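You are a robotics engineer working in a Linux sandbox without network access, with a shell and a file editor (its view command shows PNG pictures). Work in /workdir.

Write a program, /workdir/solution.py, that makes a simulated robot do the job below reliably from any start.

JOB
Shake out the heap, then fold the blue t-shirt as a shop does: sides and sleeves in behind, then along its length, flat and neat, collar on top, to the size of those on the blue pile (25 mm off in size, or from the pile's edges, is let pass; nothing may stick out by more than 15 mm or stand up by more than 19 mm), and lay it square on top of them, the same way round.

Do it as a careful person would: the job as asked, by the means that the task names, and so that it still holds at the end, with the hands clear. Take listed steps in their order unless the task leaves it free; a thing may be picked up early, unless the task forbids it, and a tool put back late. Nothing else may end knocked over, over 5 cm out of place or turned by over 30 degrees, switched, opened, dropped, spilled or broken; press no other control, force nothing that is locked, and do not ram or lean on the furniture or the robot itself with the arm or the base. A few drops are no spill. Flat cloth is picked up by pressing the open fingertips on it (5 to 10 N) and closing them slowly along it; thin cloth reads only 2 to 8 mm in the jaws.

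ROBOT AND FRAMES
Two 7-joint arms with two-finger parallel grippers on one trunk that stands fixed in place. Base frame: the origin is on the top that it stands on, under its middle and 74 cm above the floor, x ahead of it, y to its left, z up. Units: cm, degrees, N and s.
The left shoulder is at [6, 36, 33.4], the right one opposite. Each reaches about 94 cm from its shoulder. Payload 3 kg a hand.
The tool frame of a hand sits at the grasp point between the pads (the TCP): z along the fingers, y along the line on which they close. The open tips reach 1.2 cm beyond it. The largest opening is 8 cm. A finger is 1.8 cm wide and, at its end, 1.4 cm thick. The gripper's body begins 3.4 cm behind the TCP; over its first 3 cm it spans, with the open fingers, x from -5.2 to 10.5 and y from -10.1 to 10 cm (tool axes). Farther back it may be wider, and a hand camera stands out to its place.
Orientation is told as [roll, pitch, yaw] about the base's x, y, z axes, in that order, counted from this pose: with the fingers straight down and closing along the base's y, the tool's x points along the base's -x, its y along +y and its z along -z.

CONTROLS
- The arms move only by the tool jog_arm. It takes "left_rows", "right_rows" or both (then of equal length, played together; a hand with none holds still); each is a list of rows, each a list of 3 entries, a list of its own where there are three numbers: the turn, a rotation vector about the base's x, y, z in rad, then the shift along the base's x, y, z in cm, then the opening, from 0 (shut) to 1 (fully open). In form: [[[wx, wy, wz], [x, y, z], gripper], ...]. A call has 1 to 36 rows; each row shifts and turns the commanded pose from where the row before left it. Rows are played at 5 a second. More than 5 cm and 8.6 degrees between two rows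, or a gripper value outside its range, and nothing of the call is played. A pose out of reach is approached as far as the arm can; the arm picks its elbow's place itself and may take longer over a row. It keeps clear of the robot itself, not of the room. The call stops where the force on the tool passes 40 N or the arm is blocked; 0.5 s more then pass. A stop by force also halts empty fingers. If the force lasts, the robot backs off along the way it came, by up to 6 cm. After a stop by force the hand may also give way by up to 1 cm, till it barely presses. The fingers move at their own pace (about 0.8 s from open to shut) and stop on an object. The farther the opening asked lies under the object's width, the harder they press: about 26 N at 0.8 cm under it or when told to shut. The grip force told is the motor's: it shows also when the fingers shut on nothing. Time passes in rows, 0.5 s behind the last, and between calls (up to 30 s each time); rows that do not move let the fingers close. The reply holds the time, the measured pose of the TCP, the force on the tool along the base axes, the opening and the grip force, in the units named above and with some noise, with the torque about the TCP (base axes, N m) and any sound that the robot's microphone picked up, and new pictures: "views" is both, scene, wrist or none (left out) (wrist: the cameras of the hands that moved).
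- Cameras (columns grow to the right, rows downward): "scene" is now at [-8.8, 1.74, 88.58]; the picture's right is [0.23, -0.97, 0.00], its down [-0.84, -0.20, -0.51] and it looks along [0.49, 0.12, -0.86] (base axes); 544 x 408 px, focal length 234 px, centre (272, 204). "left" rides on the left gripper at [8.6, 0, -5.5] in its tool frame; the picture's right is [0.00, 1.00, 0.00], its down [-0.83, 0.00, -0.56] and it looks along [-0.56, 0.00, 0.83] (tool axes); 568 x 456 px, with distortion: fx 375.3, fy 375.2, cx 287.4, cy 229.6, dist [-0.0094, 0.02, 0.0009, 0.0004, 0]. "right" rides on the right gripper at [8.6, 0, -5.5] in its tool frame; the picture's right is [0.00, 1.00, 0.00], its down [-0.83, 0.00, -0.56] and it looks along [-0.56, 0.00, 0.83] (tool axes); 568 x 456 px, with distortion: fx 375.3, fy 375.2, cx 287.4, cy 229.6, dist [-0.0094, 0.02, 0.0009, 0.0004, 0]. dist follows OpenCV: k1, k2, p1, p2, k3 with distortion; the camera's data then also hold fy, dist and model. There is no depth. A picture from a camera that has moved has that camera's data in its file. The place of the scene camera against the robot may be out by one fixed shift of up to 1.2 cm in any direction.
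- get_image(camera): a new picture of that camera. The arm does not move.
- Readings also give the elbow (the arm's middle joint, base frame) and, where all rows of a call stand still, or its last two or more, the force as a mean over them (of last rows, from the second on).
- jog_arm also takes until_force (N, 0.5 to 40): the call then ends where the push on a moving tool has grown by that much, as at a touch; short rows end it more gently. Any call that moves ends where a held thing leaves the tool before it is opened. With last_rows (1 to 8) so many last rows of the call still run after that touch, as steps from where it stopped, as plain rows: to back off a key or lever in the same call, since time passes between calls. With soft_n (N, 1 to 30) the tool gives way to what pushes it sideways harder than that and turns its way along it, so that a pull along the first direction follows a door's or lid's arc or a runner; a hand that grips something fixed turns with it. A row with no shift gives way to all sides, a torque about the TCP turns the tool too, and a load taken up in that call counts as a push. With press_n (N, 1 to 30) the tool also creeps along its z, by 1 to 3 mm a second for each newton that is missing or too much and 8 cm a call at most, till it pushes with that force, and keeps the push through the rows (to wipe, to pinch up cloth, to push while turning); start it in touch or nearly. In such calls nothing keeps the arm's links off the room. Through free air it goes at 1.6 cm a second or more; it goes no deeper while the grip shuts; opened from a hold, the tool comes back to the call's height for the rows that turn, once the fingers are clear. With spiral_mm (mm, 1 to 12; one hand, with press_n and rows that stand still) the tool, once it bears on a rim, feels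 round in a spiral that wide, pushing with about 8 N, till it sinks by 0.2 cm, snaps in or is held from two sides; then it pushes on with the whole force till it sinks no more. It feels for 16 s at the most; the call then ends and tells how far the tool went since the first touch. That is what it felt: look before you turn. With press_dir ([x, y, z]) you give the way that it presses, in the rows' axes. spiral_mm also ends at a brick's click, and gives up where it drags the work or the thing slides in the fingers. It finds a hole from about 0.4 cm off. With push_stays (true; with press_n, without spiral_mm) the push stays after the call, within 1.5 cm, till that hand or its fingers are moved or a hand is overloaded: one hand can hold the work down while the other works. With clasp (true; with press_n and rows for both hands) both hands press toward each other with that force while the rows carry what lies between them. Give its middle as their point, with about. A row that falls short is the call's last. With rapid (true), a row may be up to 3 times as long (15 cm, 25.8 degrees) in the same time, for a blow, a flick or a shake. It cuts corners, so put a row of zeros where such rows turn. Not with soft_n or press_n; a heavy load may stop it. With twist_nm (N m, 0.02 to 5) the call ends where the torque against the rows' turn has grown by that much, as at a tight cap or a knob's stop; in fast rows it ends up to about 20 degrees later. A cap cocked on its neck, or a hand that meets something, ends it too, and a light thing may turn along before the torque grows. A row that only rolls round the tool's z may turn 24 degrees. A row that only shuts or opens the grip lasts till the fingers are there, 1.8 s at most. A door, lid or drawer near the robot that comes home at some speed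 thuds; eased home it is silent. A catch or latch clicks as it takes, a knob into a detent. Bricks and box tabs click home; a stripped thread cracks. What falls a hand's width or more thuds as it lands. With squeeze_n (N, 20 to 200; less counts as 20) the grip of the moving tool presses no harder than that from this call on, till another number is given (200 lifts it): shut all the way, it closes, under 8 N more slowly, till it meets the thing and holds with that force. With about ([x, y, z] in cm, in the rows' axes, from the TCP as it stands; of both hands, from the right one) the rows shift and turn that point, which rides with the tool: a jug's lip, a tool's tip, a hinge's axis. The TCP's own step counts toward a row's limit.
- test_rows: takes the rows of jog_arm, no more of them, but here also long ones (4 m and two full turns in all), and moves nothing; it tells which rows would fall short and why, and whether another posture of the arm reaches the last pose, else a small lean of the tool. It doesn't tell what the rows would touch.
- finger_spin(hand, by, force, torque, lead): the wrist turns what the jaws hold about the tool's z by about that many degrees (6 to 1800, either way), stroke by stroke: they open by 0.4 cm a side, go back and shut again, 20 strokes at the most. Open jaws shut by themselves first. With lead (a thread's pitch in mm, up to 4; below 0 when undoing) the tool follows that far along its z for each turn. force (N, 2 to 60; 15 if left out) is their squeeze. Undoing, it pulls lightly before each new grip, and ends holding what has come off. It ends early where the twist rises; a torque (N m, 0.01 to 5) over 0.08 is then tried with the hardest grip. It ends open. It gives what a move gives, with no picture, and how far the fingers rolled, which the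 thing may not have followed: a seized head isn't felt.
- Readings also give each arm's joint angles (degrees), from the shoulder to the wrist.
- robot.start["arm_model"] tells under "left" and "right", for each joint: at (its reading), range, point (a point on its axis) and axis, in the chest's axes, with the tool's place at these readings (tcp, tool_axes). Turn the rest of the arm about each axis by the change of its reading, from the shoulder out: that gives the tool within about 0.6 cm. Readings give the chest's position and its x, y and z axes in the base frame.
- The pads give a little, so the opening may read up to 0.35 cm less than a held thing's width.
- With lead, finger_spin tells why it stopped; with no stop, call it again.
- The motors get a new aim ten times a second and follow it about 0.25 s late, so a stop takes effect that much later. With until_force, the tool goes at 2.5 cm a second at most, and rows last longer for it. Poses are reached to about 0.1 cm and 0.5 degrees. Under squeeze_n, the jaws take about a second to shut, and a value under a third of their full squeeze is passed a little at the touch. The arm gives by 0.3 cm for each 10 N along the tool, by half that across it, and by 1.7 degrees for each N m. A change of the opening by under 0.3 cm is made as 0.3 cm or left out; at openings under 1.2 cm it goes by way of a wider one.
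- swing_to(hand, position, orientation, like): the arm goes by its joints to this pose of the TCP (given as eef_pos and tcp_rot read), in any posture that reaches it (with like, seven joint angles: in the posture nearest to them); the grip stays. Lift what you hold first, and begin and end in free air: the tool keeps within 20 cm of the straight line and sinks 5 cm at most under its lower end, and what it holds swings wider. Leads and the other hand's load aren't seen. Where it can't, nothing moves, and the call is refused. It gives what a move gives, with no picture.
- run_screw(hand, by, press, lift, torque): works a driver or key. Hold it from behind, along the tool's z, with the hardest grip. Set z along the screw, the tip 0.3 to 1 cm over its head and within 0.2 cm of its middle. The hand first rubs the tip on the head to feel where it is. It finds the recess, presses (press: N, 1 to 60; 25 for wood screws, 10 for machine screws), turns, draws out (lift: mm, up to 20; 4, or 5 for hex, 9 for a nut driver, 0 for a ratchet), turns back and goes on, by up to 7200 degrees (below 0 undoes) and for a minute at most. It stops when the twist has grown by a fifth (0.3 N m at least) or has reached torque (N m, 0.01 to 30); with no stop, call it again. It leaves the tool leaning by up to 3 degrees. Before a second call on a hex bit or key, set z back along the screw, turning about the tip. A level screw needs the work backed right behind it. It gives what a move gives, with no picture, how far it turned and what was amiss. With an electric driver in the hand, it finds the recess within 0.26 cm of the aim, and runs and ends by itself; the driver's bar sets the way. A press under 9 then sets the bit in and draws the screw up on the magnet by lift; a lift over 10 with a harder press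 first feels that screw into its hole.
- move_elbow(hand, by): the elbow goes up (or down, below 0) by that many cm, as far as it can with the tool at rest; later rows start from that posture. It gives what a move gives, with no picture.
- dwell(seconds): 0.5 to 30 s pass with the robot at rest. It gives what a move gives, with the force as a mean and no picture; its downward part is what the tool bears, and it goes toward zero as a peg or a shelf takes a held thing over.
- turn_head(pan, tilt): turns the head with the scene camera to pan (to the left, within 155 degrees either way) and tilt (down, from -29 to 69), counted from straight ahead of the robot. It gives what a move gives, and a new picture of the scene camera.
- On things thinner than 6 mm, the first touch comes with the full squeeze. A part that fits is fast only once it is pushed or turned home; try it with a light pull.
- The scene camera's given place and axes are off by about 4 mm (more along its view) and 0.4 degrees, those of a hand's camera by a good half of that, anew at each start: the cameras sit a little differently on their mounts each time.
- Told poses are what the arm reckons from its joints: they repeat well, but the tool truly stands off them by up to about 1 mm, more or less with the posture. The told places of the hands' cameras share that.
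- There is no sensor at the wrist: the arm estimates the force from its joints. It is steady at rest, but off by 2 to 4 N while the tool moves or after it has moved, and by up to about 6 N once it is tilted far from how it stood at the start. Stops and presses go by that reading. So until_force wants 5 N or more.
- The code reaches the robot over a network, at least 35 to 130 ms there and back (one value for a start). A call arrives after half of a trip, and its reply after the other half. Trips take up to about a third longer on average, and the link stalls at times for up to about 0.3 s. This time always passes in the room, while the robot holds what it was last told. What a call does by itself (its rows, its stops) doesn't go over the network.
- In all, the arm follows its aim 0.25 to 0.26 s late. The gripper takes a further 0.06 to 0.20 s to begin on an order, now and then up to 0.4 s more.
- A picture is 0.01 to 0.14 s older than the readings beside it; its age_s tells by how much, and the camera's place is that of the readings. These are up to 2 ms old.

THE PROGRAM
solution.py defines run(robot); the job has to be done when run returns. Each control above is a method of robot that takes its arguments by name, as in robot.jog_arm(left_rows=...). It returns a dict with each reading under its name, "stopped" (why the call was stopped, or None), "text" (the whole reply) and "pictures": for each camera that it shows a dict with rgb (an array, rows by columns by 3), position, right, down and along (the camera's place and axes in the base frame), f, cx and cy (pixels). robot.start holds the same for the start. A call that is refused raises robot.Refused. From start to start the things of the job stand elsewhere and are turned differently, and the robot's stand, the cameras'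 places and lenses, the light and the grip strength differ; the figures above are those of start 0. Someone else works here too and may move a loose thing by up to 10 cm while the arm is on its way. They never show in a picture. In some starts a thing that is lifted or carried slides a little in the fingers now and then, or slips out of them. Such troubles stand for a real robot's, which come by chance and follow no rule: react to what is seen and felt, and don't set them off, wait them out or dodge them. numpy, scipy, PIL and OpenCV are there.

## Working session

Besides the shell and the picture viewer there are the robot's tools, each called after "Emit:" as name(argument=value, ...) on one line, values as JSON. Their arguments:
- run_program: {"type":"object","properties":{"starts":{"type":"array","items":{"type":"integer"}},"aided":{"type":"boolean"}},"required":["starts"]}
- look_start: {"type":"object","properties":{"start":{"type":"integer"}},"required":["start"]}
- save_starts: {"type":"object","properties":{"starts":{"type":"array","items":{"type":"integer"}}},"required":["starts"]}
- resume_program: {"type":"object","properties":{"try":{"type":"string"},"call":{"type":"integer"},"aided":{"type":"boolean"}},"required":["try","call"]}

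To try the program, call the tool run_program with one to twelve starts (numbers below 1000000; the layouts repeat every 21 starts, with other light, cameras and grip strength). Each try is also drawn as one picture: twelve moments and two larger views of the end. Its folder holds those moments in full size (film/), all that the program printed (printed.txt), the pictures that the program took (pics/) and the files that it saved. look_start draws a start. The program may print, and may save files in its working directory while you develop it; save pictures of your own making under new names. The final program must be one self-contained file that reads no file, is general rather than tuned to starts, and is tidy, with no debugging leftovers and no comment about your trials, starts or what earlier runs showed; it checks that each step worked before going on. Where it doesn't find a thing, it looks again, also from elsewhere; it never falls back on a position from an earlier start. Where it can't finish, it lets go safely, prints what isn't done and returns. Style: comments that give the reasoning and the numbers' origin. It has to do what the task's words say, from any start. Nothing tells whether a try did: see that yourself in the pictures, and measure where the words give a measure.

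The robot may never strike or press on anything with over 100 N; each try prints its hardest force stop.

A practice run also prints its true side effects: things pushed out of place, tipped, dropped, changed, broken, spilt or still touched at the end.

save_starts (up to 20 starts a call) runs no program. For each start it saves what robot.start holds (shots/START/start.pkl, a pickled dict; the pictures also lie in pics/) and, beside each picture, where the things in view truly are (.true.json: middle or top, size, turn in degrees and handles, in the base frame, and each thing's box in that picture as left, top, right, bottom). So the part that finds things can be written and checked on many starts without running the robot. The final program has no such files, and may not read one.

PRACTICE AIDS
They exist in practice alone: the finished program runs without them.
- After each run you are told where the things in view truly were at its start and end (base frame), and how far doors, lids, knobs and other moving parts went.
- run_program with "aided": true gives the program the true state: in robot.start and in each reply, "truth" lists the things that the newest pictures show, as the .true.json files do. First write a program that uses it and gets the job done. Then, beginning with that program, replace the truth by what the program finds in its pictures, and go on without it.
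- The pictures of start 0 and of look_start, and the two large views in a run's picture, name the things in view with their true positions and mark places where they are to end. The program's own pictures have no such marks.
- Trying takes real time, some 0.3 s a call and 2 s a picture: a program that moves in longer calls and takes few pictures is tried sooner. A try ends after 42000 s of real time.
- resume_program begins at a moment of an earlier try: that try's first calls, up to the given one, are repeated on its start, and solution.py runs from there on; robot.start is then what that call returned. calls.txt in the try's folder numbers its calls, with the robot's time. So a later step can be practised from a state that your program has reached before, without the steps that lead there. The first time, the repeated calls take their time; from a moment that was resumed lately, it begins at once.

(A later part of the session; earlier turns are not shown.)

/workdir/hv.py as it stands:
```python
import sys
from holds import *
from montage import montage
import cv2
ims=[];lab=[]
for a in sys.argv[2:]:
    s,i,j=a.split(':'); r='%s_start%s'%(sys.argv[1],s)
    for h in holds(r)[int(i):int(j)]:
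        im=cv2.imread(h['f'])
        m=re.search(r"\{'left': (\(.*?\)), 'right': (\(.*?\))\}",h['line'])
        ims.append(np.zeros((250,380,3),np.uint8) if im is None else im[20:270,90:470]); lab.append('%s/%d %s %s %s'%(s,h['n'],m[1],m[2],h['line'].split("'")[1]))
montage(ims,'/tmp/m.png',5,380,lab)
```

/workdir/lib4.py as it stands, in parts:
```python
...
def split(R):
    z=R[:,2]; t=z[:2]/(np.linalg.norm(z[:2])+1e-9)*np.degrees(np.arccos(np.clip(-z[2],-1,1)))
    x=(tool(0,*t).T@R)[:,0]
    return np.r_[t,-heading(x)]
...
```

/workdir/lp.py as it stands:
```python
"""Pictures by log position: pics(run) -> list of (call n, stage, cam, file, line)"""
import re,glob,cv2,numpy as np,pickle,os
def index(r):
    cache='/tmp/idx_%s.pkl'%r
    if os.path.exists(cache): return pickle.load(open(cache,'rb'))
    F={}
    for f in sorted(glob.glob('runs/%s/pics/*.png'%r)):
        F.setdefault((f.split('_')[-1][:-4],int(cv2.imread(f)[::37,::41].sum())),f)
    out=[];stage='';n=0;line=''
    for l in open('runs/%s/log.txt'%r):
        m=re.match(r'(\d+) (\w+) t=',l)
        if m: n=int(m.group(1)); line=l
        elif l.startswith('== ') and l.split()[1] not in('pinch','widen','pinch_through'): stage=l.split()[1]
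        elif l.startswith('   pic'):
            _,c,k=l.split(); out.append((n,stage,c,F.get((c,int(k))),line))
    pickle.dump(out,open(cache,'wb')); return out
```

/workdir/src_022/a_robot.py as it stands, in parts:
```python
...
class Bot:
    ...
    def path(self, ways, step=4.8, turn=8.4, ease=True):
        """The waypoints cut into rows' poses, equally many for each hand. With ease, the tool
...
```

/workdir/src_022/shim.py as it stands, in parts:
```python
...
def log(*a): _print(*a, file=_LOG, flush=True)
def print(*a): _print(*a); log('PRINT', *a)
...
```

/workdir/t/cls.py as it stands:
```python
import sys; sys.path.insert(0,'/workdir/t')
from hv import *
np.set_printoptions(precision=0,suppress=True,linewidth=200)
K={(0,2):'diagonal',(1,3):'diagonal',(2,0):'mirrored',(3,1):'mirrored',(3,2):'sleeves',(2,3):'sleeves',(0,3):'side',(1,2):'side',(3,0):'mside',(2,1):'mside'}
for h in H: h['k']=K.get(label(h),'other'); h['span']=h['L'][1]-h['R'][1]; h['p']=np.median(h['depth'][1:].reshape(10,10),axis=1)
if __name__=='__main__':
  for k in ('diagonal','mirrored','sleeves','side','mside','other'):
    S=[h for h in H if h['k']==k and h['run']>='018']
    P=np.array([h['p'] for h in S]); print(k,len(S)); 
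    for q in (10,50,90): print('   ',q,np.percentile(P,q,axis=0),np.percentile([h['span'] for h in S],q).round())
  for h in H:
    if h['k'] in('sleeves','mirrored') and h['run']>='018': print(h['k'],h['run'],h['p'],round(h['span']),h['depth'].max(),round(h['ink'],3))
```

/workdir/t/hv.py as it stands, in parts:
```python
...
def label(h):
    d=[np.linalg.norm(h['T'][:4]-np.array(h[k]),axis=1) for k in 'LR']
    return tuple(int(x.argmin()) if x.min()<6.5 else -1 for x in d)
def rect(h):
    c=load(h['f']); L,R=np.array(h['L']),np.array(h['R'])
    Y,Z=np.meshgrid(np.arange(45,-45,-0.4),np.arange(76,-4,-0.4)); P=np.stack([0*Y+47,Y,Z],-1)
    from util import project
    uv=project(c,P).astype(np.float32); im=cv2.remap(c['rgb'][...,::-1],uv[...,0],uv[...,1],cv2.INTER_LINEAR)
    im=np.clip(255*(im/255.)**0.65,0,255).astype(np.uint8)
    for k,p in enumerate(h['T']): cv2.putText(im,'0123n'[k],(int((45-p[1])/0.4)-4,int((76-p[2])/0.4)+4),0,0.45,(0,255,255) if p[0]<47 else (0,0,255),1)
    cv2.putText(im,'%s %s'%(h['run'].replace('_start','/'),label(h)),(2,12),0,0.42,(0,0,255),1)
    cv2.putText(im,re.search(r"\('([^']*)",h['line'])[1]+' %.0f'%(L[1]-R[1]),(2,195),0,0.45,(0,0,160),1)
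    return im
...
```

```bash
cd /workdir; ls -la /tmp/holds.pkl; python3 t/allholds.py; cat > t/cls2.py <<'E'
import sys; sys.path.insert(0,'/workdir/t')
from cls import *
def feat(h):
    d=h['depth']; lo=d.max(); j=d[6:]-d[:-6]
    return dict(lo=lo,flat=(d>.85*lo).sum()/(d>.6*lo).sum(),w=(d>.6*lo).sum(),l=j[15:42].max(),r=(-j)[53:80].max(),lp=15+j[15:42].argmax(),rp=53+(-j)[53:80].argmax())
if __name__=='__main__':
  for k in ('diagonal','mirrored','sleeves','other','side','mside'):
    print(k)
    for h in H:
        if h['k']==k and h['run']>='019' and (h['span']>52):
            f=feat(h); print('  ',h['run'].replace('_start','/'),h['n'],label(h),'span %.0f dz %.0f'%(h['span'],h['R'][2]-h['L'][2]),' '.join('%s=%.2f'%x if x[0]=='flat' else '%s=%.0f'%x for x in f.items()),h['p'],re.search(r"\('([^']*)",h['line'])[1])
E
python3 t/cls2.py | cut -c1-170
```

```text
-rw-r--r-- 1 agent agent 435590 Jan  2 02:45 /tmp/holds.pkl
337
diagonal
   020/0 16 (0, 2) span 72 dz 0 lo=43 flat=0.74 w=66 l=22 r=4 lp=29 rp=79 [ 2.  9. 17. 42. 42. 42. 42. 40. 34. 30.] diagonal
   020/11 16 (0, 2) span 74 dz 0 lo=43 flat=0.74 w=66 l=22 r=5 lp=29 rp=79 [ 2.  8. 17. 42. 43. 42. 42. 40. 34. 32.] diagonal
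   020/12 16 (0, 2) span 71 dz 0 lo=44 flat=0.75 w=69 l=24 r=6 lp=26 rp=79 [ 4. 12. 20. 44. 44. 44. 43. 41. 35. 34.] diagonal
   020/14 16 (0, 2) span 73 dz 0 lo=44 flat=0.73 w=67 l=24 r=6 lp=27 rp=79 [ 3. 10. 18. 44. 44. 44. 42. 40. 34. 32.] diagonal
   020/15 16 (0, 2) span 73 dz 0 lo=43 flat=0.72 w=65 l=22 r=4 lp=30 rp=79 [ 2.  8. 16. 42. 42. 41. 40. 38. 33. 31.] diagonal
   020/17 16 (0, 2) span 74 dz 0 lo=42 flat=0.75 w=65 l=22 r=6 lp=29 rp=79 [ 2.  8. 16. 42. 42. 41. 40. 39. 33. 31.] diagonal
   020/18 24 (0, 2) span 74 dz 0 lo=40 flat=0.73 w=63 l=24 r=5 lp=26 rp=75 [ 2.  7. 16. 40. 40. 40. 38. 35. 28. 14.] diagonal
   020/18 88 (1, 3) span 74 dz 0 lo=38 flat=0.63 w=49 l=20 r=7 lp=24 rp=71 [ 4. 12. 19. 38. 36. 34. 30. 23. 12.  2.] mirrored
   020/19 16 (0, 2) span 74 dz 0 lo=42 flat=0.73 w=66 l=22 r=5 lp=29 rp=79 [ 1.  8. 16. 42. 42. 41. 40. 38. 33. 31.] diagonal
   020/20 16 (0, 2) span 74 dz 0 lo=44 flat=0.73 w=67 l=24 r=6 lp=26 rp=78 [ 4. 10. 19. 44. 44. 42. 41. 40. 34. 26.] diagonal
   020/3 16 (0, 2) span 74 dz -0 lo=46 flat=0.76 w=66 l=23 r=6 lp=27 rp=79 [ 4. 12. 20. 46. 46. 46. 45. 43. 36. 32.] diagonal
   020/6 25 (0, 2) span 74 dz 0 lo=54 flat=1.00 w=60 l=42 r=45 lp=21 rp=78 [ 0.  5. 51. 51. 52. 54. 50. 48.  2.  0.] diagonal
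   020/9 24 (0, 2) span 74 dz -0 lo=40 flat=0.70 w=63 l=22 r=4 lp=25 rp=75 [ 3.  8. 17. 40. 39. 39. 36. 34. 28. 12.] diagonal
   020/9 123 (0, 2) span 74 dz -0 lo=40 flat=0.67 w=52 l=22 r=8 lp=22 rp=79 [ 4. 13. 31. 39. 38. 36. 32. 25. 13.  4.] mirrored
   021/0 23 (0, 2) span 74 dz 0 lo=42 flat=0.74 w=65 l=21 r=6 lp=29 rp=79 [ 1.  6. 15. 40. 42. 42. 42. 40. 34. 28.] mirrored
   021/0 39 (0, 2) span 74 dz 0 lo=44 flat=0.70 w=53 l=20 r=6 lp=25 rp=71 [ 5. 15. 25. 44. 44. 42. 38. 30. 20.  2.] diagonal
   021/1 24 (0, 2) span 74 dz -0 lo=47 flat=0.63 w=63 l=24 r=6 lp=27 rp=77 [ 3. 11. 20. 46. 45. 44. 42. 38. 31. 15.] diagonal
   021/1 41 (1, 3) span 74 dz -0 lo=53 flat=0.50 w=64 l=26 r=8 lp=27 rp=78 [ 5. 14. 24. 52. 51. 48. 45. 42. 34. 24.] diagonal
   021/1 58 (0, 2) span 74 dz -0 lo=52 flat=0.62 w=65 l=29 r=4 lp=22 rp=73 [ 6. 15. 41. 51. 50. 48. 44. 39. 33. 20.] diagonal
   021/12 16 (0, 2) span 71 dz -0 lo=44 flat=0.74 w=69 l=24 r=5 lp=25 rp=79 [ 4. 11. 20. 44. 44. 42. 41. 39. 34. 33.] diagonal
   021/13 24 (0, 2) span 74 dz -0 lo=44 flat=0.73 w=55 l=24 r=6 lp=26 rp=76 [ 3. 10. 19. 44. 43. 42. 40. 37. 27. 12.] diagonal
   021/14 16 (0, 2) span 72 dz -0 lo=44 flat=0.74 w=69 l=24 r=6 lp=25 rp=79 [ 3. 10. 19. 43. 43. 42. 42. 39. 32. 28.] diagonal
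   021/17 16 (0, 2) span 74 dz -0 lo=42 flat=0.73 w=66 l=24 r=4 lp=29 rp=79 [ 1.  8. 16. 42. 42. 42. 40. 38. 33. 30.] diagonal
   021/17 61 (0, 2) span 74 dz 0 lo=48 flat=0.64 w=64 l=24 r=6 lp=25 rp=73 [ 4. 14. 29. 48. 47. 44. 42. 37. 31. 16.] diagonal
   021/19 16 (0, 2) span 71 dz -0 lo=42 flat=0.79 w=66 l=23 r=3 lp=29 rp=79 [ 1.  8. 16. 42. 42. 42. 42. 40. 36. 31.] diagonal
   021/20 16 (0, 2) span 72 dz 0 lo=44 flat=0.72 w=69 l=25 r=6 lp=24 rp=78 [ 4. 12. 20. 44. 44. 42. 41. 39. 33. 31.] diagonal
   021/3 16 (0, 2) span 72 dz -0 lo=47 flat=0.75 w=68 l=23 r=6 lp=25 rp=79 [ 5. 14. 22. 46. 46. 46. 45. 42. 36. 34.] diagonal
   021/6 25 (0, 2) span 74 dz -0 lo=46 flat=0.64 w=61 l=22 r=6 lp=28 rp=78 [ 3. 12. 20. 46. 45. 44. 42. 38. 31. 10.] diagonal
   021/9 46 (0, 2) span 74 dz -0 lo=44 flat=0.73 w=64 l=22 r=6 lp=22 rp=72 [ 4. 14. 27. 44. 44. 44. 42. 37. 33. 12.] diagonal
   022/22 16 (0, 2) span 66 dz 0 lo=31 flat=0.41 w=39 l=4 r=4 lp=19 rp=53 [ 2. 12. 18. 24. 30. 26. 19. 12.  6.  3.] other
   022/23 16 (0, 2) span 70 dz -0 lo=42 flat=0.75 w=68 l=23 r=4 lp=28 rp=79 [ 2.  8. 16. 42. 42. 42. 40. 38. 33. 28.] diagonal
   022/23 33 (0, 2) span 70 dz 0 lo=40 flat=0.74 w=66 l=20 r=4 lp=27 rp=79 [ 1.  7. 16. 39. 40. 40. 38. 36. 30. 28.] diagonal
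   022/25 16 (0, 2) span 67 dz -0 lo=42 flat=0.76 w=71 l=24 r=6 lp=22 rp=79 [ 4. 12. 24. 42. 42. 42. 40. 39. 32. 30.] diagonal
   022/25 32 (0, 2) span 64 dz 0 lo=46 flat=0.58 w=36 l=18 r=12 lp=29 rp=64 [ 8. 15. 23. 44. 44. 39. 28. 13.  5.  3.] other
   022/26 16 (0, 2) span 70 dz -0 lo=44 flat=0.72 w=69 l=25 r=4 lp=26 rp=78 [ 1.  8. 17. 43. 42. 42. 40. 38. 33. 27.] diagonal
   022/26 33 (0, 2) span 71 dz -0 lo=42 flat=0.72 w=68 l=20 r=2 lp=29 rp=79 [ 3.  9. 16. 40. 42. 42. 40. 37. 33. 28.] diagonal
   022/28 16 (0, 2) span 70 dz -0 lo=44 flat=0.65 w=63 l=25 r=6 lp=26 rp=79 [ 2. 10. 19. 44. 42. 42. 40. 36. 29. 26.] diagonal
   022/28 33 (0, 2) span 68 dz -0 lo=40 flat=0.73 w=67 l=22 r=6 lp=24 rp=76 [ 4. 10. 19. 40. 40. 40. 37. 36. 28. 18.] diagonal
   022/29 16 (0, 2) span 70 dz -0 lo=42 flat=0.75 w=68 l=24 r=6 lp=25 rp=79 [ 2.  8. 18. 42. 41. 41. 40. 38. 32. 29.] diagonal
   022/29 50 (0, 2) span 71 dz 0 lo=36 flat=0.64 w=45 l=20 r=11 lp=21 rp=66 [ 6. 12. 34. 35. 34. 30. 24. 11.  4.  2.] other
   022/29 74 (0, 2) span 71 dz 0 lo=28 flat=0.83 w=54 l=20 r=6 lp=22 rp=71 [ 0.  2. 14. 26. 28. 28. 27. 20. 14.  4.] other
   022/30 24 (0, 2) span 71 dz -0 lo=44 flat=0.73 w=60 l=20 r=6 lp=28 rp=78 [ 5. 14. 21. 44. 43. 42. 40. 37. 30. 18.] diagonal
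   022/31 16 (0, 2) span 68 dz -0 lo=44 flat=0.66 w=61 l=24 r=4 lp=29 rp=79 [ 1.  9. 18. 44. 43. 42. 40. 37. 32. 26.] diagonal
   022/31 50 (0, 2) span 71 dz 0 lo=34 flat=0.64 w=39 l=18 r=6 lp=23 rp=61 [ 2. 10. 22. 34. 32. 28. 20. 12.  4.  1.] other
   022/32 16 (0, 2) span 70 dz -0 lo=44 flat=0.74 w=69 l=24 r=4 lp=28 rp=79 [ 2.  8. 17. 43. 44. 43. 42. 40. 36. 30.] diagonal
   022/32 33 (0, 2) span 71 dz 0 lo=42 flat=0.74 w=66 l=22 r=4 lp=30 rp=79 [ 1.  8. 16. 40. 42. 42. 40. 38. 33. 30.] diagonal
   022/36 16 (0, 2) span 71 dz 0 lo=44 flat=0.74 w=69 l=24 r=5 lp=26 rp=79 [ 2. 10. 18. 43. 42. 42. 41. 38. 33. 30.] diagonal
   022/36 33 (0, 2) span 71 dz 0 lo=42 flat=0.73 w=66 l=21 r=6 lp=29 rp=79 [ 2.  9. 17. 41. 42. 42. 41. 39. 32. 29.] diagonal
   022/37 16 (0, 2) span 71 dz 0 lo=42 flat=0.74 w=68 l=24 r=5 lp=26 rp=79 [ 2.  8. 17. 42. 41. 42. 41. 38. 32. 28.] diagonal
   022/37 33 (0, 2) span 65 dz -0 lo=47 flat=0.55 w=42 l=20 r=14 lp=30 rp=76 [ 7. 14. 21. 44. 45. 41. 34. 26.  8.  4.] other
   022/39 24 (0, 2) span 71 dz -0 lo=45 flat=0.64 w=64 l=24 r=6 lp=26 rp=77 [ 5. 13. 21. 44. 43. 42. 40. 36. 30. 18.] diagonal
mirrored
   020/18 70 (2, 0) span 74 dz 0 lo=46 flat=0.67 w=61 l=8 r=22 lp=22 rp=70 [10. 28. 34. 40. 42. 42. 44. 28. 15.  6.] mirrored
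   021/18 32 (2, 0) span 74 dz -0 lo=44 flat=0.70 w=61 l=8 r=22 lp=24 rp=72 [ 5. 28. 32. 40. 42. 43. 44. 24. 15.  7.] mirrored
   021/18 50 (2, 0) span 74 dz 0 lo=44 flat=0.70 w=47 l=14 r=23 lp=15 rp=72 [ 1.  8. 24. 35. 38. 40. 42. 28. 14.  5.] mirrored
   022/29 33 (3, 1) span 71 dz -0 lo=44 flat=0.69 w=62 l=6 r=21 lp=16 rp=66 [19. 30. 38. 41. 43. 44. 44. 20. 12.  2.] mirrored
   022/31 32 (3, 1) span 71 dz 0 lo=44 flat=0.68 w=57 l=6 r=21 lp=19 rp=70 [ 7. 26. 34. 39. 41. 42. 44. 23. 15.  6.] mirrored
sleeves
   020/18 16 (3, 2) span 68 dz 0 lo=51 flat=0.97 w=72 l=34 r=2 lp=19 rp=60 [ 4. 10. 47. 51. 49. 49. 48. 48. 47.  4.] sleeves
   020/18 78 (2, 3) span 70 dz -0 lo=48 flat=0.98 w=66 l=41 r=0 lp=20 rp=63 [ 1.  4. 47. 46. 46. 46. 46. 46. 47.  5.] sleeves
   020/6 16 (3, 2) span 64 dz 0 lo=53 flat=0.97 w=77 l=18 r=1 lp=15 rp=56 [11. 38. 52. 51. 50. 49. 48. 49. 49.  6.] sleeves
   020/9 16 (3, 2) span 69 dz 0 lo=49 flat=0.96 w=70 l=36 r=1 lp=17 rp=63 [ 4.  8. 49. 48. 48. 48. 48. 47. 47.  4.] sleeves
   020/9 115 (3, 2) span 70 dz 0 lo=51 flat=0.98 w=66 l=42 r=32 lp=15 rp=79 [ 6.  9. 50. 49. 49. 49. 49. 49. 13.  5.] sleeves
   021/0 48 (3, 2) span 74 dz -0 lo=46 flat=0.98 w=63 l=0 r=37 lp=22 rp=73 [ 5. 45. 44. 44. 44. 42. 43. 30.  3.  0.] diagonal
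   021/1 16 (3, 2) span 67 dz -0 lo=52 flat=0.97 w=74 l=38 r=2 lp=15 rp=54 [10. 13. 52. 51. 52. 51. 50. 48. 50.  4.] sleeves
   021/13 16 (3, 2) span 67 dz 0 lo=52 flat=0.99 w=72 l=39 r=2 lp=16 rp=53 [ 5.  9. 52. 51. 51. 51. 50. 49. 49.  6.] sleeves
   021/18 16 (3, 2) span 69 dz -0 lo=51 flat=0.97 w=72 l=34 r=1 lp=21 rp=62 [ 2.  8. 34. 50. 48. 48. 48. 48. 48. 46.] diagonal
   021/18 42 (2, 3) span 72 dz 0 lo=48 flat=0.99 w=67 l=40 r=0 lp=21 rp=60 [ 0.  3. 37. 44. 44. 44. 44. 44. 47.  4.] mirrored
   021/6 16 (3, 2) span 65 dz 0 lo=50 flat=0.99 w=74 l=25 r=1 lp=15 rp=53 [10. 30. 50. 49. 48. 48. 48. 48. 48.  5.] sleeves
   021/9 16 (3, 2) span 68 dz 0 lo=32 flat=0.37 w=43 l=4 r=4 lp=20 rp=62 [ 7. 15. 20. 26. 30. 25. 19. 12.  6.  4.] other
   021/9 31 (3, 2) span 74 dz -0 lo=32 flat=0.40 w=40 l=5 r=4 lp=19 rp=54 [ 8. 16. 24. 30. 30. 23. 17. 10.  6.  2.] other
   022/23 24 (3, 2) span 62 dz -0 lo=47 flat=0.99 w=68 l=38 r=2 lp=15 rp=79 [ 5.  9. 46. 47. 46. 46. 44. 44. 41.  4.] sleeves
   022/25 24 (3, 2) span 60 dz 0 lo=48 flat=0.97 w=71 l=22 r=3 lp=15 rp=74 [ 6. 31. 47. 48. 47. 46. 46. 44. 40.  4.] diagonal
   022/26 24 (3, 2) span 62 dz 0 lo=48 flat=0.93 w=72 l=31 r=2 lp=17 rp=58 [ 6.  9. 48. 48. 48. 48. 46. 45. 44.  5.] sleeves
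   022/28 24 (3, 2) span 63 dz 0 lo=48 flat=0.99 w=72 l=40 r=1 lp=16 rp=73 [ 6.  8. 48. 48. 48. 46. 46. 46. 46.  3.] sleeves
   022/29 24 (3, 2) span 55 dz 10 lo=47 flat=0.94 w=84 l=23 r=2 lp=15 rp=79 [13. 21. 44. 45. 46. 46. 46. 46. 44. 40.] other
   022/29 42 (3, 2) span 66 dz 0 lo=46 flat=1.00 w=71 l=2 r=0 lp=15 rp=69 [ 6. 43. 44. 44. 44. 44. 44. 45. 29.  3.] sleeves
   022/30 16 (3, 2) span 66 dz 0 lo=50 flat=0.97 w=73 l=32 r=2 lp=17 rp=54 [ 6.  9. 49. 50. 50. 50. 48. 48. 48.  4.] sleeves
   022/31 24 (3, 2) span 55 dz 10 lo=51 flat=0.93 w=76 l=18 r=1 lp=25 rp=53 [ 4.  8. 32. 50. 50. 49. 48. 48. 47. 47.] other
   022/31 40 (3, 2) span 67 dz 0 lo=45 flat=1.00 w=68 l=36 r=-0 lp=15 rp=53 [ 2.  6. 43. 43. 43. 43. 43. 43. 44.  3.] sleeves
   022/32 24 (3, 2) span 63 dz -0 lo=48 flat=0.97 w=71 l=40 r=2 lp=16 rp=61 [ 4.  6. 48. 48. 48. 48. 46. 45. 44.  6.] sleeves
   022/36 24 (3, 2) span 64 dz 0 lo=51 flat=0.96 w=73 l=41 r=2 lp=17 rp=70 [ 5.  9. 50. 50. 50. 50. 50. 48. 50.  6.] sleeves
   022/37 24 (3, 2) span 62 dz 0 lo=50 flat=0.97 w=71 l=38 r=2 lp=16 rp=64 [ 6. 10. 50. 49. 48. 47. 46. 44. 44.  5.] diagonal
   022/39 16 (3, 2) span 67 dz 0 lo=52 flat=0.97 w=73 l=38 r=2 lp=16 rp=53 [ 6.  8. 50. 50. 49. 50. 48. 48. 48.  4.] sleeves
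other
   020/18 55 (1, -1) span 74 dz 0 lo=38 flat=0.45 w=67 l=6 r=4 lp=15 rp=75 [ 4. 19. 28. 36. 32. 37. 34. 30. 24. 13.] diagonal
   020/18 96 (1, -1) span 63 dz 0 lo=41 flat=0.47 w=32 l=3 r=-2 lp=30 rp=60 [ 1.  6.  6. 10. 14. 18. 23. 32. 38. 35.] diagonal
   020/9 52 (1, -1) span 74 dz -0 lo=42 flat=0.37 w=57 l=6 r=9 lp=15 rp=79 [ 4. 17. 25. 29. 29. 41. 37. 30. 18.  8.] diagonal
   020/9 67 (1, -1) span 74 dz -0 lo=36 flat=0.39 w=61 l=7 r=4 lp=15 rp=72 [ 5. 16. 26. 35. 32. 29. 30. 25. 20. 20.] diagonal
   020/9 75 (0, -1) span 61 dz -0 lo=39 flat=0.47 w=51 l=-1 r=7 lp=18 rp=53 [33. 37. 35. 30. 26. 22. 19. 14. 16.  9.] mirrored
   020/9 84 (0, -1) span 61 dz 0 lo=58 flat=0.17 w=96 l=0 r=2 lp=15 rp=61 [44. 43. 42. 41. 40. 38. 37. 44. 52. 54.] other
   020/9 99 (1, -1) span 65 dz 0 lo=37 flat=0.50 w=40 l=8 r=5 lp=41 rp=78 [ 6. 16. 15. 16. 18. 34. 34. 30. 23. 14.] diagonal
   021/17 44 (1, -1) span 74 dz 0 lo=40 flat=0.27 w=63 l=8 r=2 lp=15 rp=58 [ 5. 23. 34. 39. 34. 32. 29. 26. 22. 10.] diagonal
   021/18 58 (-1, 0) span 69 dz 0 lo=46 flat=0.21 w=86 l=0 r=1 lp=32 rp=54 [38. 44. 39. 32. 32. 31. 30. 29. 30.  0.] diagonal
   022/22 32 (-1, -1) span 55 dz 10 lo=41 flat=0.75 w=87 l=4 r=-0 lp=15 rp=62 [25. 37. 41. 39. 34. 36. 36. 38. 38.  6.] other
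   022/22 41 (-1, 0) span 63 dz 0 lo=29 flat=0.47 w=62 l=4 r=8 lp=18 rp=55 [ 5. 13. 18. 23. 26. 26. 20. 27. 20.  5.] other
   022/22 57 (3, -1) span 55 dz 10 lo=45 flat=0.93 w=72 l=14 r=2 lp=23 rp=77 [ 6.  9. 20. 42. 44. 44. 43. 42. 40. 40.] other
   022/22 65 (0, -1) span 65 dz -0 lo=40 flat=0.36 w=36 l=25 r=6 lp=21 rp=70 [ 4. 11. 36. 36. 31. 26. 18.  9.  4.  2.] other
   022/22 81 (0, -1) span 52 dz 10 lo=44 flat=0.26 w=81 l=12 r=1 lp=15 rp=65 [ 2. 18. 33. 35. 36. 37. 37. 36. 40. 42.] other
   022/29 58 (0, -1) span 60 dz 0 lo=36 flat=0.50 w=44 l=4 r=-1 lp=30 rp=79 [ 4.  6.  8. 12. 16. 22. 26. 33. 35. 28.] other
   022/29 66 (0, -1) span 60 dz -0 lo=36 flat=0.49 w=45 l=4 r=-0 lp=20 rp=79 [ 3.  5.  9. 14. 18. 23. 27. 34. 36. 26.] other
   022/31 74 (0, -1) span 63 dz -0 lo=25 flat=0.64 w=44 l=20 r=4 lp=26 rp=73 [ 0.  0.  4. 25. 24. 23. 20. 15.  9.  7.] other
side
   020/0 24 (0, 3) span 55 dz 10 lo=65 flat=0.12 w=91 l=2 r=16 lp=27 rp=77 [10. 41. 42. 43. 43. 44. 44. 63. 49. 50.] side, front
   020/11 24 (0, 3) span 55 dz 10 lo=67 flat=0.11 w=82 l=1 r=18 lp=18 rp=78 [ 1. 40. 41. 42. 43. 44. 47. 65. 49. 50.] side, front
   020/12 24 (0, 3) span 55 dz 10 lo=67 flat=0.17 w=82 l=2 r=15 lp=18 rp=74 [38. 40. 42. 44. 46. 49. 61. 65. 52. 52.] side, front
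   020/14 24 (0, 3) span 55 dz 10 lo=66 flat=0.15 w=82 l=2 r=16 lp=16 rp=73 [37. 39. 42. 44. 45. 48. 49. 65. 50. 50.] side, front
   020/15 24 (0, 3) span 55 dz 10 lo=66 flat=0.24 w=70 l=4 r=0 lp=27 rp=53 [10. 40. 40. 43. 46. 44. 45. 60. 65. 40.] side, front
   020/17 24 (0, 3) span 55 dz 10 lo=61 flat=0.27 w=95 l=2 r=8 lp=37 rp=72 [26. 40. 40. 40. 44. 46. 49. 60. 55. 51.] side, front
   020/19 24 (0, 3) span 52 dz 10 lo=62 flat=0.18 w=84 l=2 r=11 lp=15 rp=78 [ 3. 38. 41. 44. 46. 46. 47. 60. 52. 54.] side, front
   020/20 24 (0, 3) span 55 dz 10 lo=62 flat=0.44 w=99 l=2 r=4 lp=30 rp=69 [42. 44. 45. 48. 50. 52. 57. 58. 60. 56.] side, front
   020/3 24 (0, 3) span 55 dz 10 lo=68 flat=0.33 w=97 l=2 r=6 lp=18 rp=76 [44. 45. 47. 49. 51. 52. 53. 66. 60. 60.] side, front
   020/6 33 (0, 3) span 54 dz 10 lo=68 flat=0.19 w=70 l=1 r=6 lp=28 rp=79 [ 1. 42. 40. 41. 42. 44. 46. 66. 53. 46.] side, front
   020/9 107 (1, 2) span 55 dz 10 lo=52 flat=0.78 w=67 l=16 r=2 lp=32 rp=79 [22. 24. 28. 41. 52. 50. 50. 50. 46. 39.] other
   021/1 50 (1, 2) span 54 dz 10 lo=72 flat=0.12 w=98 l=2 r=-0 lp=15 rp=61 [46. 46. 48. 50. 52. 54. 55. 63. 71. 56.] side, back
   021/12 24 (0, 3) span 52 dz 10 lo=71 flat=0.17 w=84 l=2 r=4 lp=21 rp=55 [40. 44. 45. 46. 46. 46. 44. 70. 59. 43.] side, front
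   021/13 32 (0, 3) span 53 dz 10 lo=72 flat=0.20 w=80 l=1 r=6 lp=15 rp=69 [14. 47. 48. 48. 49. 50. 48. 48. 71. 48.] side, front
   021/14 24 (0, 3) span 54 dz 10 lo=70 flat=0.20 w=81 l=2 r=23 lp=20 rp=79 [43. 40. 42. 46. 47. 46. 52. 70. 48. 44.] side, front
   021/17 24 (0, 3) span 54 dz 10 lo=70 flat=0.23 w=74 l=2 r=-0 lp=16 rp=53 [12. 41. 42. 44. 45. 46. 48. 54. 70. 48.] side, front
   021/17 52 (1, 2) span 55 dz 10 lo=69 flat=0.25 w=81 l=4 r=16 lp=15 rp=79 [12. 38. 44. 46. 46. 48. 64. 68. 52. 50.] side, back
   021/19 24 (0, 3) span 54 dz 10 lo=69 flat=0.14 w=85 l=2 r=0 lp=23 rp=78 [16. 42. 43. 45. 45. 46. 46. 64. 56. 41.] side, front
   021/20 24 (0, 3) span 53 dz 10 lo=66 flat=0.31 w=100 l=2 r=4 lp=32 rp=74 [42. 42. 44. 46. 48. 50. 60. 65. 62. 53.] side, front
   021/3 24 (0, 3) span 55 dz 10 lo=71 flat=0.16 w=101 l=2 r=4 lp=15 rp=79 [44. 44. 46. 47. 48. 48. 51. 70. 59. 46.] side, front
   021/6 33 (0, 3) span 54 dz 10 lo=66 flat=0.17 w=84 l=12 r=-0 lp=15 rp=53 [ 6. 36. 47. 48. 48. 48. 48. 52. 66. 52.] side, front
   022/25 43 (0, 3) span 55 dz 10 lo=63 flat=0.21 w=101 l=2 r=11 lp=41 rp=77 [40. 42. 42. 44. 44. 48. 56. 62. 51. 46.] side, front
   022/29 82 (1, 2) span 55 dz 10 lo=39 flat=0.35 w=31 l=-2 r=2 lp=29 rp=53 [38. 31. 27. 22. 18. 17. 15. 13.  9.  4.] other
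   022/30 32 (0, 3) span 54 dz 10 lo=70 flat=0.15 w=82 l=2 r=4 lp=25 rp=63 [43. 45. 46. 47. 48. 48. 48. 63. 67. 40.] side, front
   022/32 41 (0, 3) span 53 dz 10 lo=63 flat=0.30 w=89 l=2 r=-0 lp=15 rp=57 [13. 42. 45. 46. 46. 46. 47. 57. 62. 60.] side, front
   022/36 41 (0, 3) span 54 dz 10 lo=71 flat=0.17 w=88 l=2 r=2 lp=27 rp=79 [17. 44. 45. 46. 46. 44. 44. 67. 69. 50.] side, front
   022/37 41 (0, 3) span 55 dz 10 lo=63 flat=0.16 w=98 l=2 r=7 lp=37 rp=78 [39. 40. 40. 41. 43. 44. 48. 62. 54. 42.] side, front
   022/39 32 (0, 3) span 53 dz 10 lo=72 flat=0.15 w=85 l=1 r=2 lp=15 rp=67 [35. 46. 46. 47. 47. 47. 47. 50. 71. 40.] side, front
mside
   021/18 24 (3, 0) span 55 dz 10 lo=69 flat=0.42 w=92 l=4 r=17 lp=15 rp=65 [ 1. 51. 56. 61. 65. 68. 67. 48. 46. 49.] other
```

```bash
cd /workdir; python3 t/hv.py "h['run'] in ('022_start29','022_start31') and h['n']<52 or h['run'] in ('021_start18','020_start18') and h['n']<90" >/dev/null; python3 - <<'E'
import sys; sys.path.insert(0,'/workdir/t')
from cls import *
for h in H:
    if h['k']=='sleeves' and h['run']>='019': print(h['run'],h['n'],label(h),round(h['ink'],3),h['depth'].max())
E
for d in runs/02[12]_start*; do grep -B12 "hold_up ('side" $d/log.txt | grep "widen"; done | tr '\n' ' '
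```

```text
020_start18 16 (3, 2) 0.032 51.0
020_start18 78 (2, 3) 0.0 47.5
020_start6 16 (3, 2) 0.035 53.0
020_start9 16 (3, 2) 0.039 49.0
020_start9 115 (3, 2) 0.0 51.0
021_start0 48 (3, 2) 0.0 46.0
021_start1 16 (3, 2) 0.034 52.5
021_start13 16 (3, 2) 0.038 52.0
021_start18 16 (3, 2) 0.03 51.0
021_start18 42 (2, 3) 0.0 48.5
021_start6 16 (3, 2) 0.035 50.5
021_start9 16 (3, 2) 0.024 31.5
021_start9 31 (3, 2) 0.016 32.5
022_start23 24 (3, 2) 0.03 47.0
022_start25 24 (3, 2) 0.029 47.5
022_start26 24 (3, 2) 0.03 48.0
022_start28 24 (3, 2) 0.032 48.0
022_start29 24 (3, 2) 0.0 47.0
022_start29 42 (3, 2) 0.0 46.5
022_start30 16 (3, 2) 0.04 50.5
022_start31 24 (3, 2) 0.04 51.0
022_start31 40 (3, 2) 0.0 45.0
022_start32 24 (3, 2) 0.028 48.0
022_start36 24 (3, 2) 0.036 51.0
022_start37 24 (3, 2) 0.027 50.0
022_start39 16 (3, 2) 0.034 51.5
== widen 77.0 --> widen 56.0  == widen 77.0 --> widen 54.33  == widen 77.0 --> widen 55.02  == widen 77.0 --> widen 55.95  == widen 77.0 --> widen 55.4  == widen 77.0 --> widen 60.85  == widen 77.0 --> widen 56.07  == widen 77.0 --> widen 54.56  == widen 77.0 --> widen 57.74  == widen 77.0 --> widen 56.17  == widen 74.0 --> widen 51.459999999999994  --> widen 60.07  == widen 74.0 --> widen 53.0  == widen 74.0 --> widen 50.269999999999996  == widen 74.0 --> widen 56.11  == widen 74.0 --> widen 54.900000000000006  == widen 74.0 --> widen 55.73  == widen 74.0 --> widen 56.82  == widen 74.0 --> widen 55.19  
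```

View /tmp/m.png

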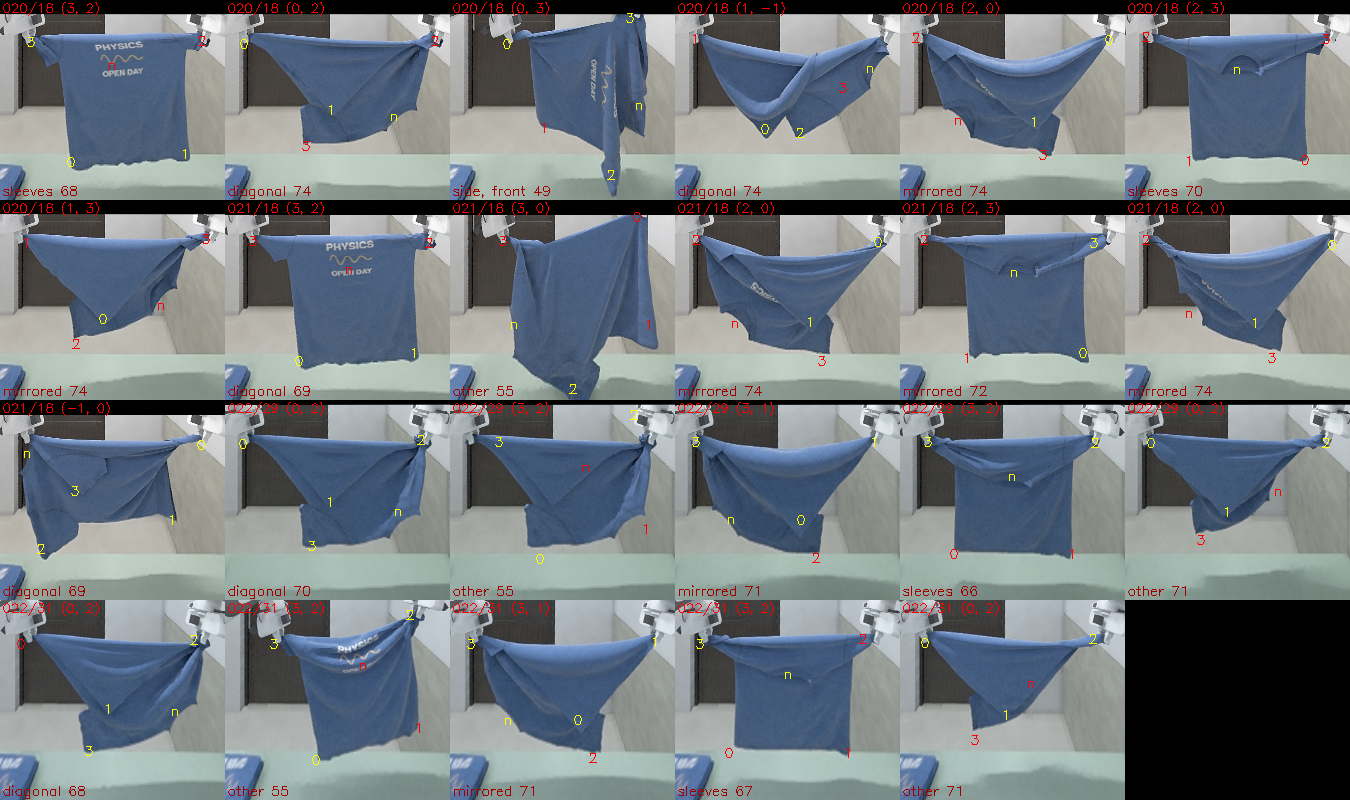

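```bash
cd /workdir; for d in runs/022_start* runs/021_start*; do python3 - $d <<'E'
import sys,re
L=open(sys.argv[1]+'/log.txt').read().split('\n')
for i,l in enumerate(L):
    if l.startswith('--> fold_line'):
        t=[x for x in L[:i] if x.startswith('   truth')][-1]
        p=[x for x in L[i:] if x.startswith('--> pinch_through')][:1]
        print(sys.argv[1][5:].replace('_start','/'),t[9:125],l[14:90],p[0][17:] if p else '')
E
done
```

```text
022/23 [[54.0, 24.4, 0.2], [31.4, 16.9, 0.1], [10.3, -18.9, 0.1], [59.2, -27.6, -0.6]] [23.8, -29.8, 1.0] 0.55 7.1 [[54.0,  {'left': array([44.2, 21.2]), 'right': array([ 37.5, -34.5])}   {'left': 0, 'right': 0} [0.36, 0.32]
022/25 [[48.9, 24.8, 1.2], [30.4, 24.5, 0.1], [27.3, -19.1, 0.1], [60.0, -29.1, -3.9]] [26.9, -30.7, 4.1] 0.58 5.8 [[55.2,  {'left': array([45. , 26.8]), 'right': array([ 38.2, -36. ])}   {'left': 0, 'right': 0} [0.41, 0.36]
022/26 [[53.9, 25.5, 0.2], [32.8, 18.3, 0.1], [11.5, -21.8, 0.1], [58.4, -23.1, -2.2]] [25.6, -31.2, 0.7] 0.51 7.6 [[53.9,  {'left': array([43.2, 21.5]), 'right': array([ 39.2, -32.2])}   {'left': 0, 'right': 0} [0.34, 0.34]
022/28 [[52.4, 23.8, 0.2], [29.6, 16.6, 0.2], [18.3, -19.0, 0.1], [58.0, -28.5, -2.8]] [27.2, -29.7, 0.9] 0.54 6.5 [[53.2,  {'left': array([44.7, 21.2]), 'right': array([ 36.8, -33.5])}   {'left': 0, 'right': 0} [0.41, 0.55]
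022/30 [[51.9, 16.7, 0.2], [27.4, 20.9, 0.2], [11.6, -15.9, 0.8], [58.4, -32.9, -1.5]] [24.7, -26.6, 1.9] 0.57 8.7 [[26.0,  {'left': array([47.5, 20.8]), 'right': array([ 36.2, -33.8])}   {'left': 0, 'right': 0} [0.33, 0.44]
022/32 [[53.2, 25.6, 0.2], [29.3, 17.7, 0.2], [17.3, -17.6, 0.1], [58.8, -25.9, -2.2]] [24.6, -30.5, 0.7] 0.56 6.8 [[53.2,  {'left': array([44.2, 22.8]), 'right': array([ 39., -34.])}   {'left': 0, 'right': 0} [0.38, 0.33]
022/36 [[55.2, 24.9, 0.4], [27.5, 18.2, 0.2], [14.4, -21.0, 0.1], [59.5, -27.0, -2.3]] [27.9, -28.7, 0.2] 0.55 7.5 [[55.2,  {'left': array([44.7, 23.8]), 'right': array([ 37.2, -33.5])}   {'left': 0, 'right': 0} [0.36, 0.36]
022/37 [[52.1, 28.2, 1.5], [33.4, 22.8, 0.1], [18.7, -17.0, 0.1], [59.4, -25.1, -7.0]] [28.7, -30.6, 1.6] 0.56 6.3 [[56.9,  {'left': array([45. , 25.5]), 'right': array([ 36.5, -34.5])}   {'left': 0, 'right': 0} [0.34, 0.53]
022/39 [[52.0, 15.6, 0.2], [27.8, 19.6, 1.3], [10.1, -16.8, 0.1], [57.7, -33.0, -1.6]] [24.5, -29.2, 1.0] 0.56 7.8 [[28.8,  {'left': array([46.5, 20.2]), 'right': array([ 36. , -34.2])}   {'left': 0, 'right': 0} [0.29, 0.3]
021/12 [[52.8, 17.7, 0.2], [34.2, 20.5, 0.1], [10.3, -17.9, 0.1], [57.6, -31.2, -1.0]] [25.3, -27.5, 2.8] 0.59 8.3 [[28.6,  {'left': array([48.3, 20.5]), 'right': array([ 38. , -35.8])}   {'left': 0, 'right': 0} [0.35, 0.32]
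021/13 [[57.9, 19.5, 0.2], [23.2, 16.9, 0.2], [12.6, -17.2, 0.6], [58.0, -32.9, -2.0]] [25.0, -32.3, 1.6] 0.6 7.7 [[57.9, 1 {'left': array([48., 20.]), 'right': array([ 36.2, -36.8])}   {'left': 0, 'right': 0} [0.35, 0.32]
021/14 [[54.9, 25.9, 0.7], [31.7, 21.5, 0.2], [12.6, -19.0, 0.1], [58.9, -24.1, -2.8]] [24.9, -27.6, 0.7] 0.55 7.7 [[54.3,  {'left': array([43.5, 22. ]), 'right': array([ 37.5, -32.2])}   {'left': 0, 'right': 0} [0.33, 0.31]
021/17 [[54.4, 24.2, 0.2], [32.1, 19.5, 0.2], [12.0, -17.9, 0.1], [58.4, -27.3, -1.1]] [26.2, -29.0, 1.6] 0.55 8.2 [[53.5,  {'left': array([44.5, 22. ]), 'right': array([ 38.2, -34.5])}   {'left': 0, 'right': 0} [0.39, 0.31]
021/19 [[53.7, 24.5, 0.2], [26.8, 19.1, 0.1], [11.5, -19.3, 0.1], [58.5, -26.9, -2.0]] [25.5, -27.2, 0.8] 0.55 8.3 [[53.1,  {'left': array([44.8, 22.8]), 'right': array([ 38.8, -32.2])}   {'left': 0, 'right': 0} [0.37, 0.27]
021/20 [[52.5, 20.6, 0.2], [29.9, 20.9, 0.1], [18.5, -15.8, 0.1], [57.7, -30.0, -0.6]] [24.4, -27.9, 0.9] 0.58 6.6 [[27.0,  {'left': array([47.3, 21.8]), 'right': array([ 37.2, -34. ])}   {'left': 0, 'right': 0} [0.37, 0.27]
021/3 [[53.3, 25.6, 0.2], [26.2, 23.7, 0.1], [18.4, -20.4, 0.1], [59.2, -29.8, -1.8]] [24.6, -28.4, 0.3] 0.58 7.6 [[52.5,  {'left': array([43.3, 23.5]), 'right': array([ 36.8, -33.2])}   {'left': 0, 'right': 0} [0.37, 0.44]
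021/6 [[57.9, 14.9, 0.1], [24.0, 15.2, 0.2], [18.0, -19.1, 0.1], [58.3, -32.1, -1.9]] [27.1, -29.9, 1.9] 0.56 7.8 [[57.9,  {'left': array([47. , 16.2]), 'right': array([ 36. , -37.8])}   {'left': 0, 'right': 0} [0.42, 0.34]
```

```bash
cd /workdir; sed -n 1,60p st.py; python3 st.py 022 26 32 36 28 37 30
```

```text
"""stages of a run as top views: st.py RUN starts..."""
import sys,re,cv2,numpy as np
from lp import index
from util import top,load
def campos(f): return np.array(load(f)['position'])
def stage_pics(r):
    I=[x for x in index(r) if x[2]=='left' and x[3]]
    def first(st,k=0):
        L=[x for x in I if x[1]==st]; return L[k][3] if L else None
    pk=[x for x in I if x[1]=='see_packet']
    return dict(lay=first('fold_line'),strip=first('see_strip'),packet=pk[0][3] if pk else None,stack=first('check_stack'),end=I[-1][3] if first('return_pile') or first('check_stack') else None)
if __name__=='__main__':
  rows=[]
  for s in sys.argv[2:]:
    r='%s_start%s'%(sys.argv[1],s); P=stage_pics(r); row=[]
    for k,xr,yr,z in (('lay',(15,65),(-42,30),.3),('strip',(15,65),(-45,32),1),('packet',(15,65),(-42,6),2),('stack',(17,67),(-3,47),6),('end',None,None,6)):
        if k=='end':
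            c=campos(P[k]) if P[k] else [35,60]; xr,yr=(8,58),(c[1]-30,c[1]+16)
        w=len(np.arange(yr[1],yr[0],-.2)); im=top(load(P[k]),xr,yr,.2,z)[:250] if P[k] else np.zeros((250,w,3),np.uint8)
        row.append(im[:,:{'end':230}.get(k,999)])
    im=np.hstack(row); cv2.putText(im,s,(25,240),0,0.8,(0,0,0),2); rows.append(im)
  cv2.imwrite('/tmp/m.png',np.vstack(rows))
```

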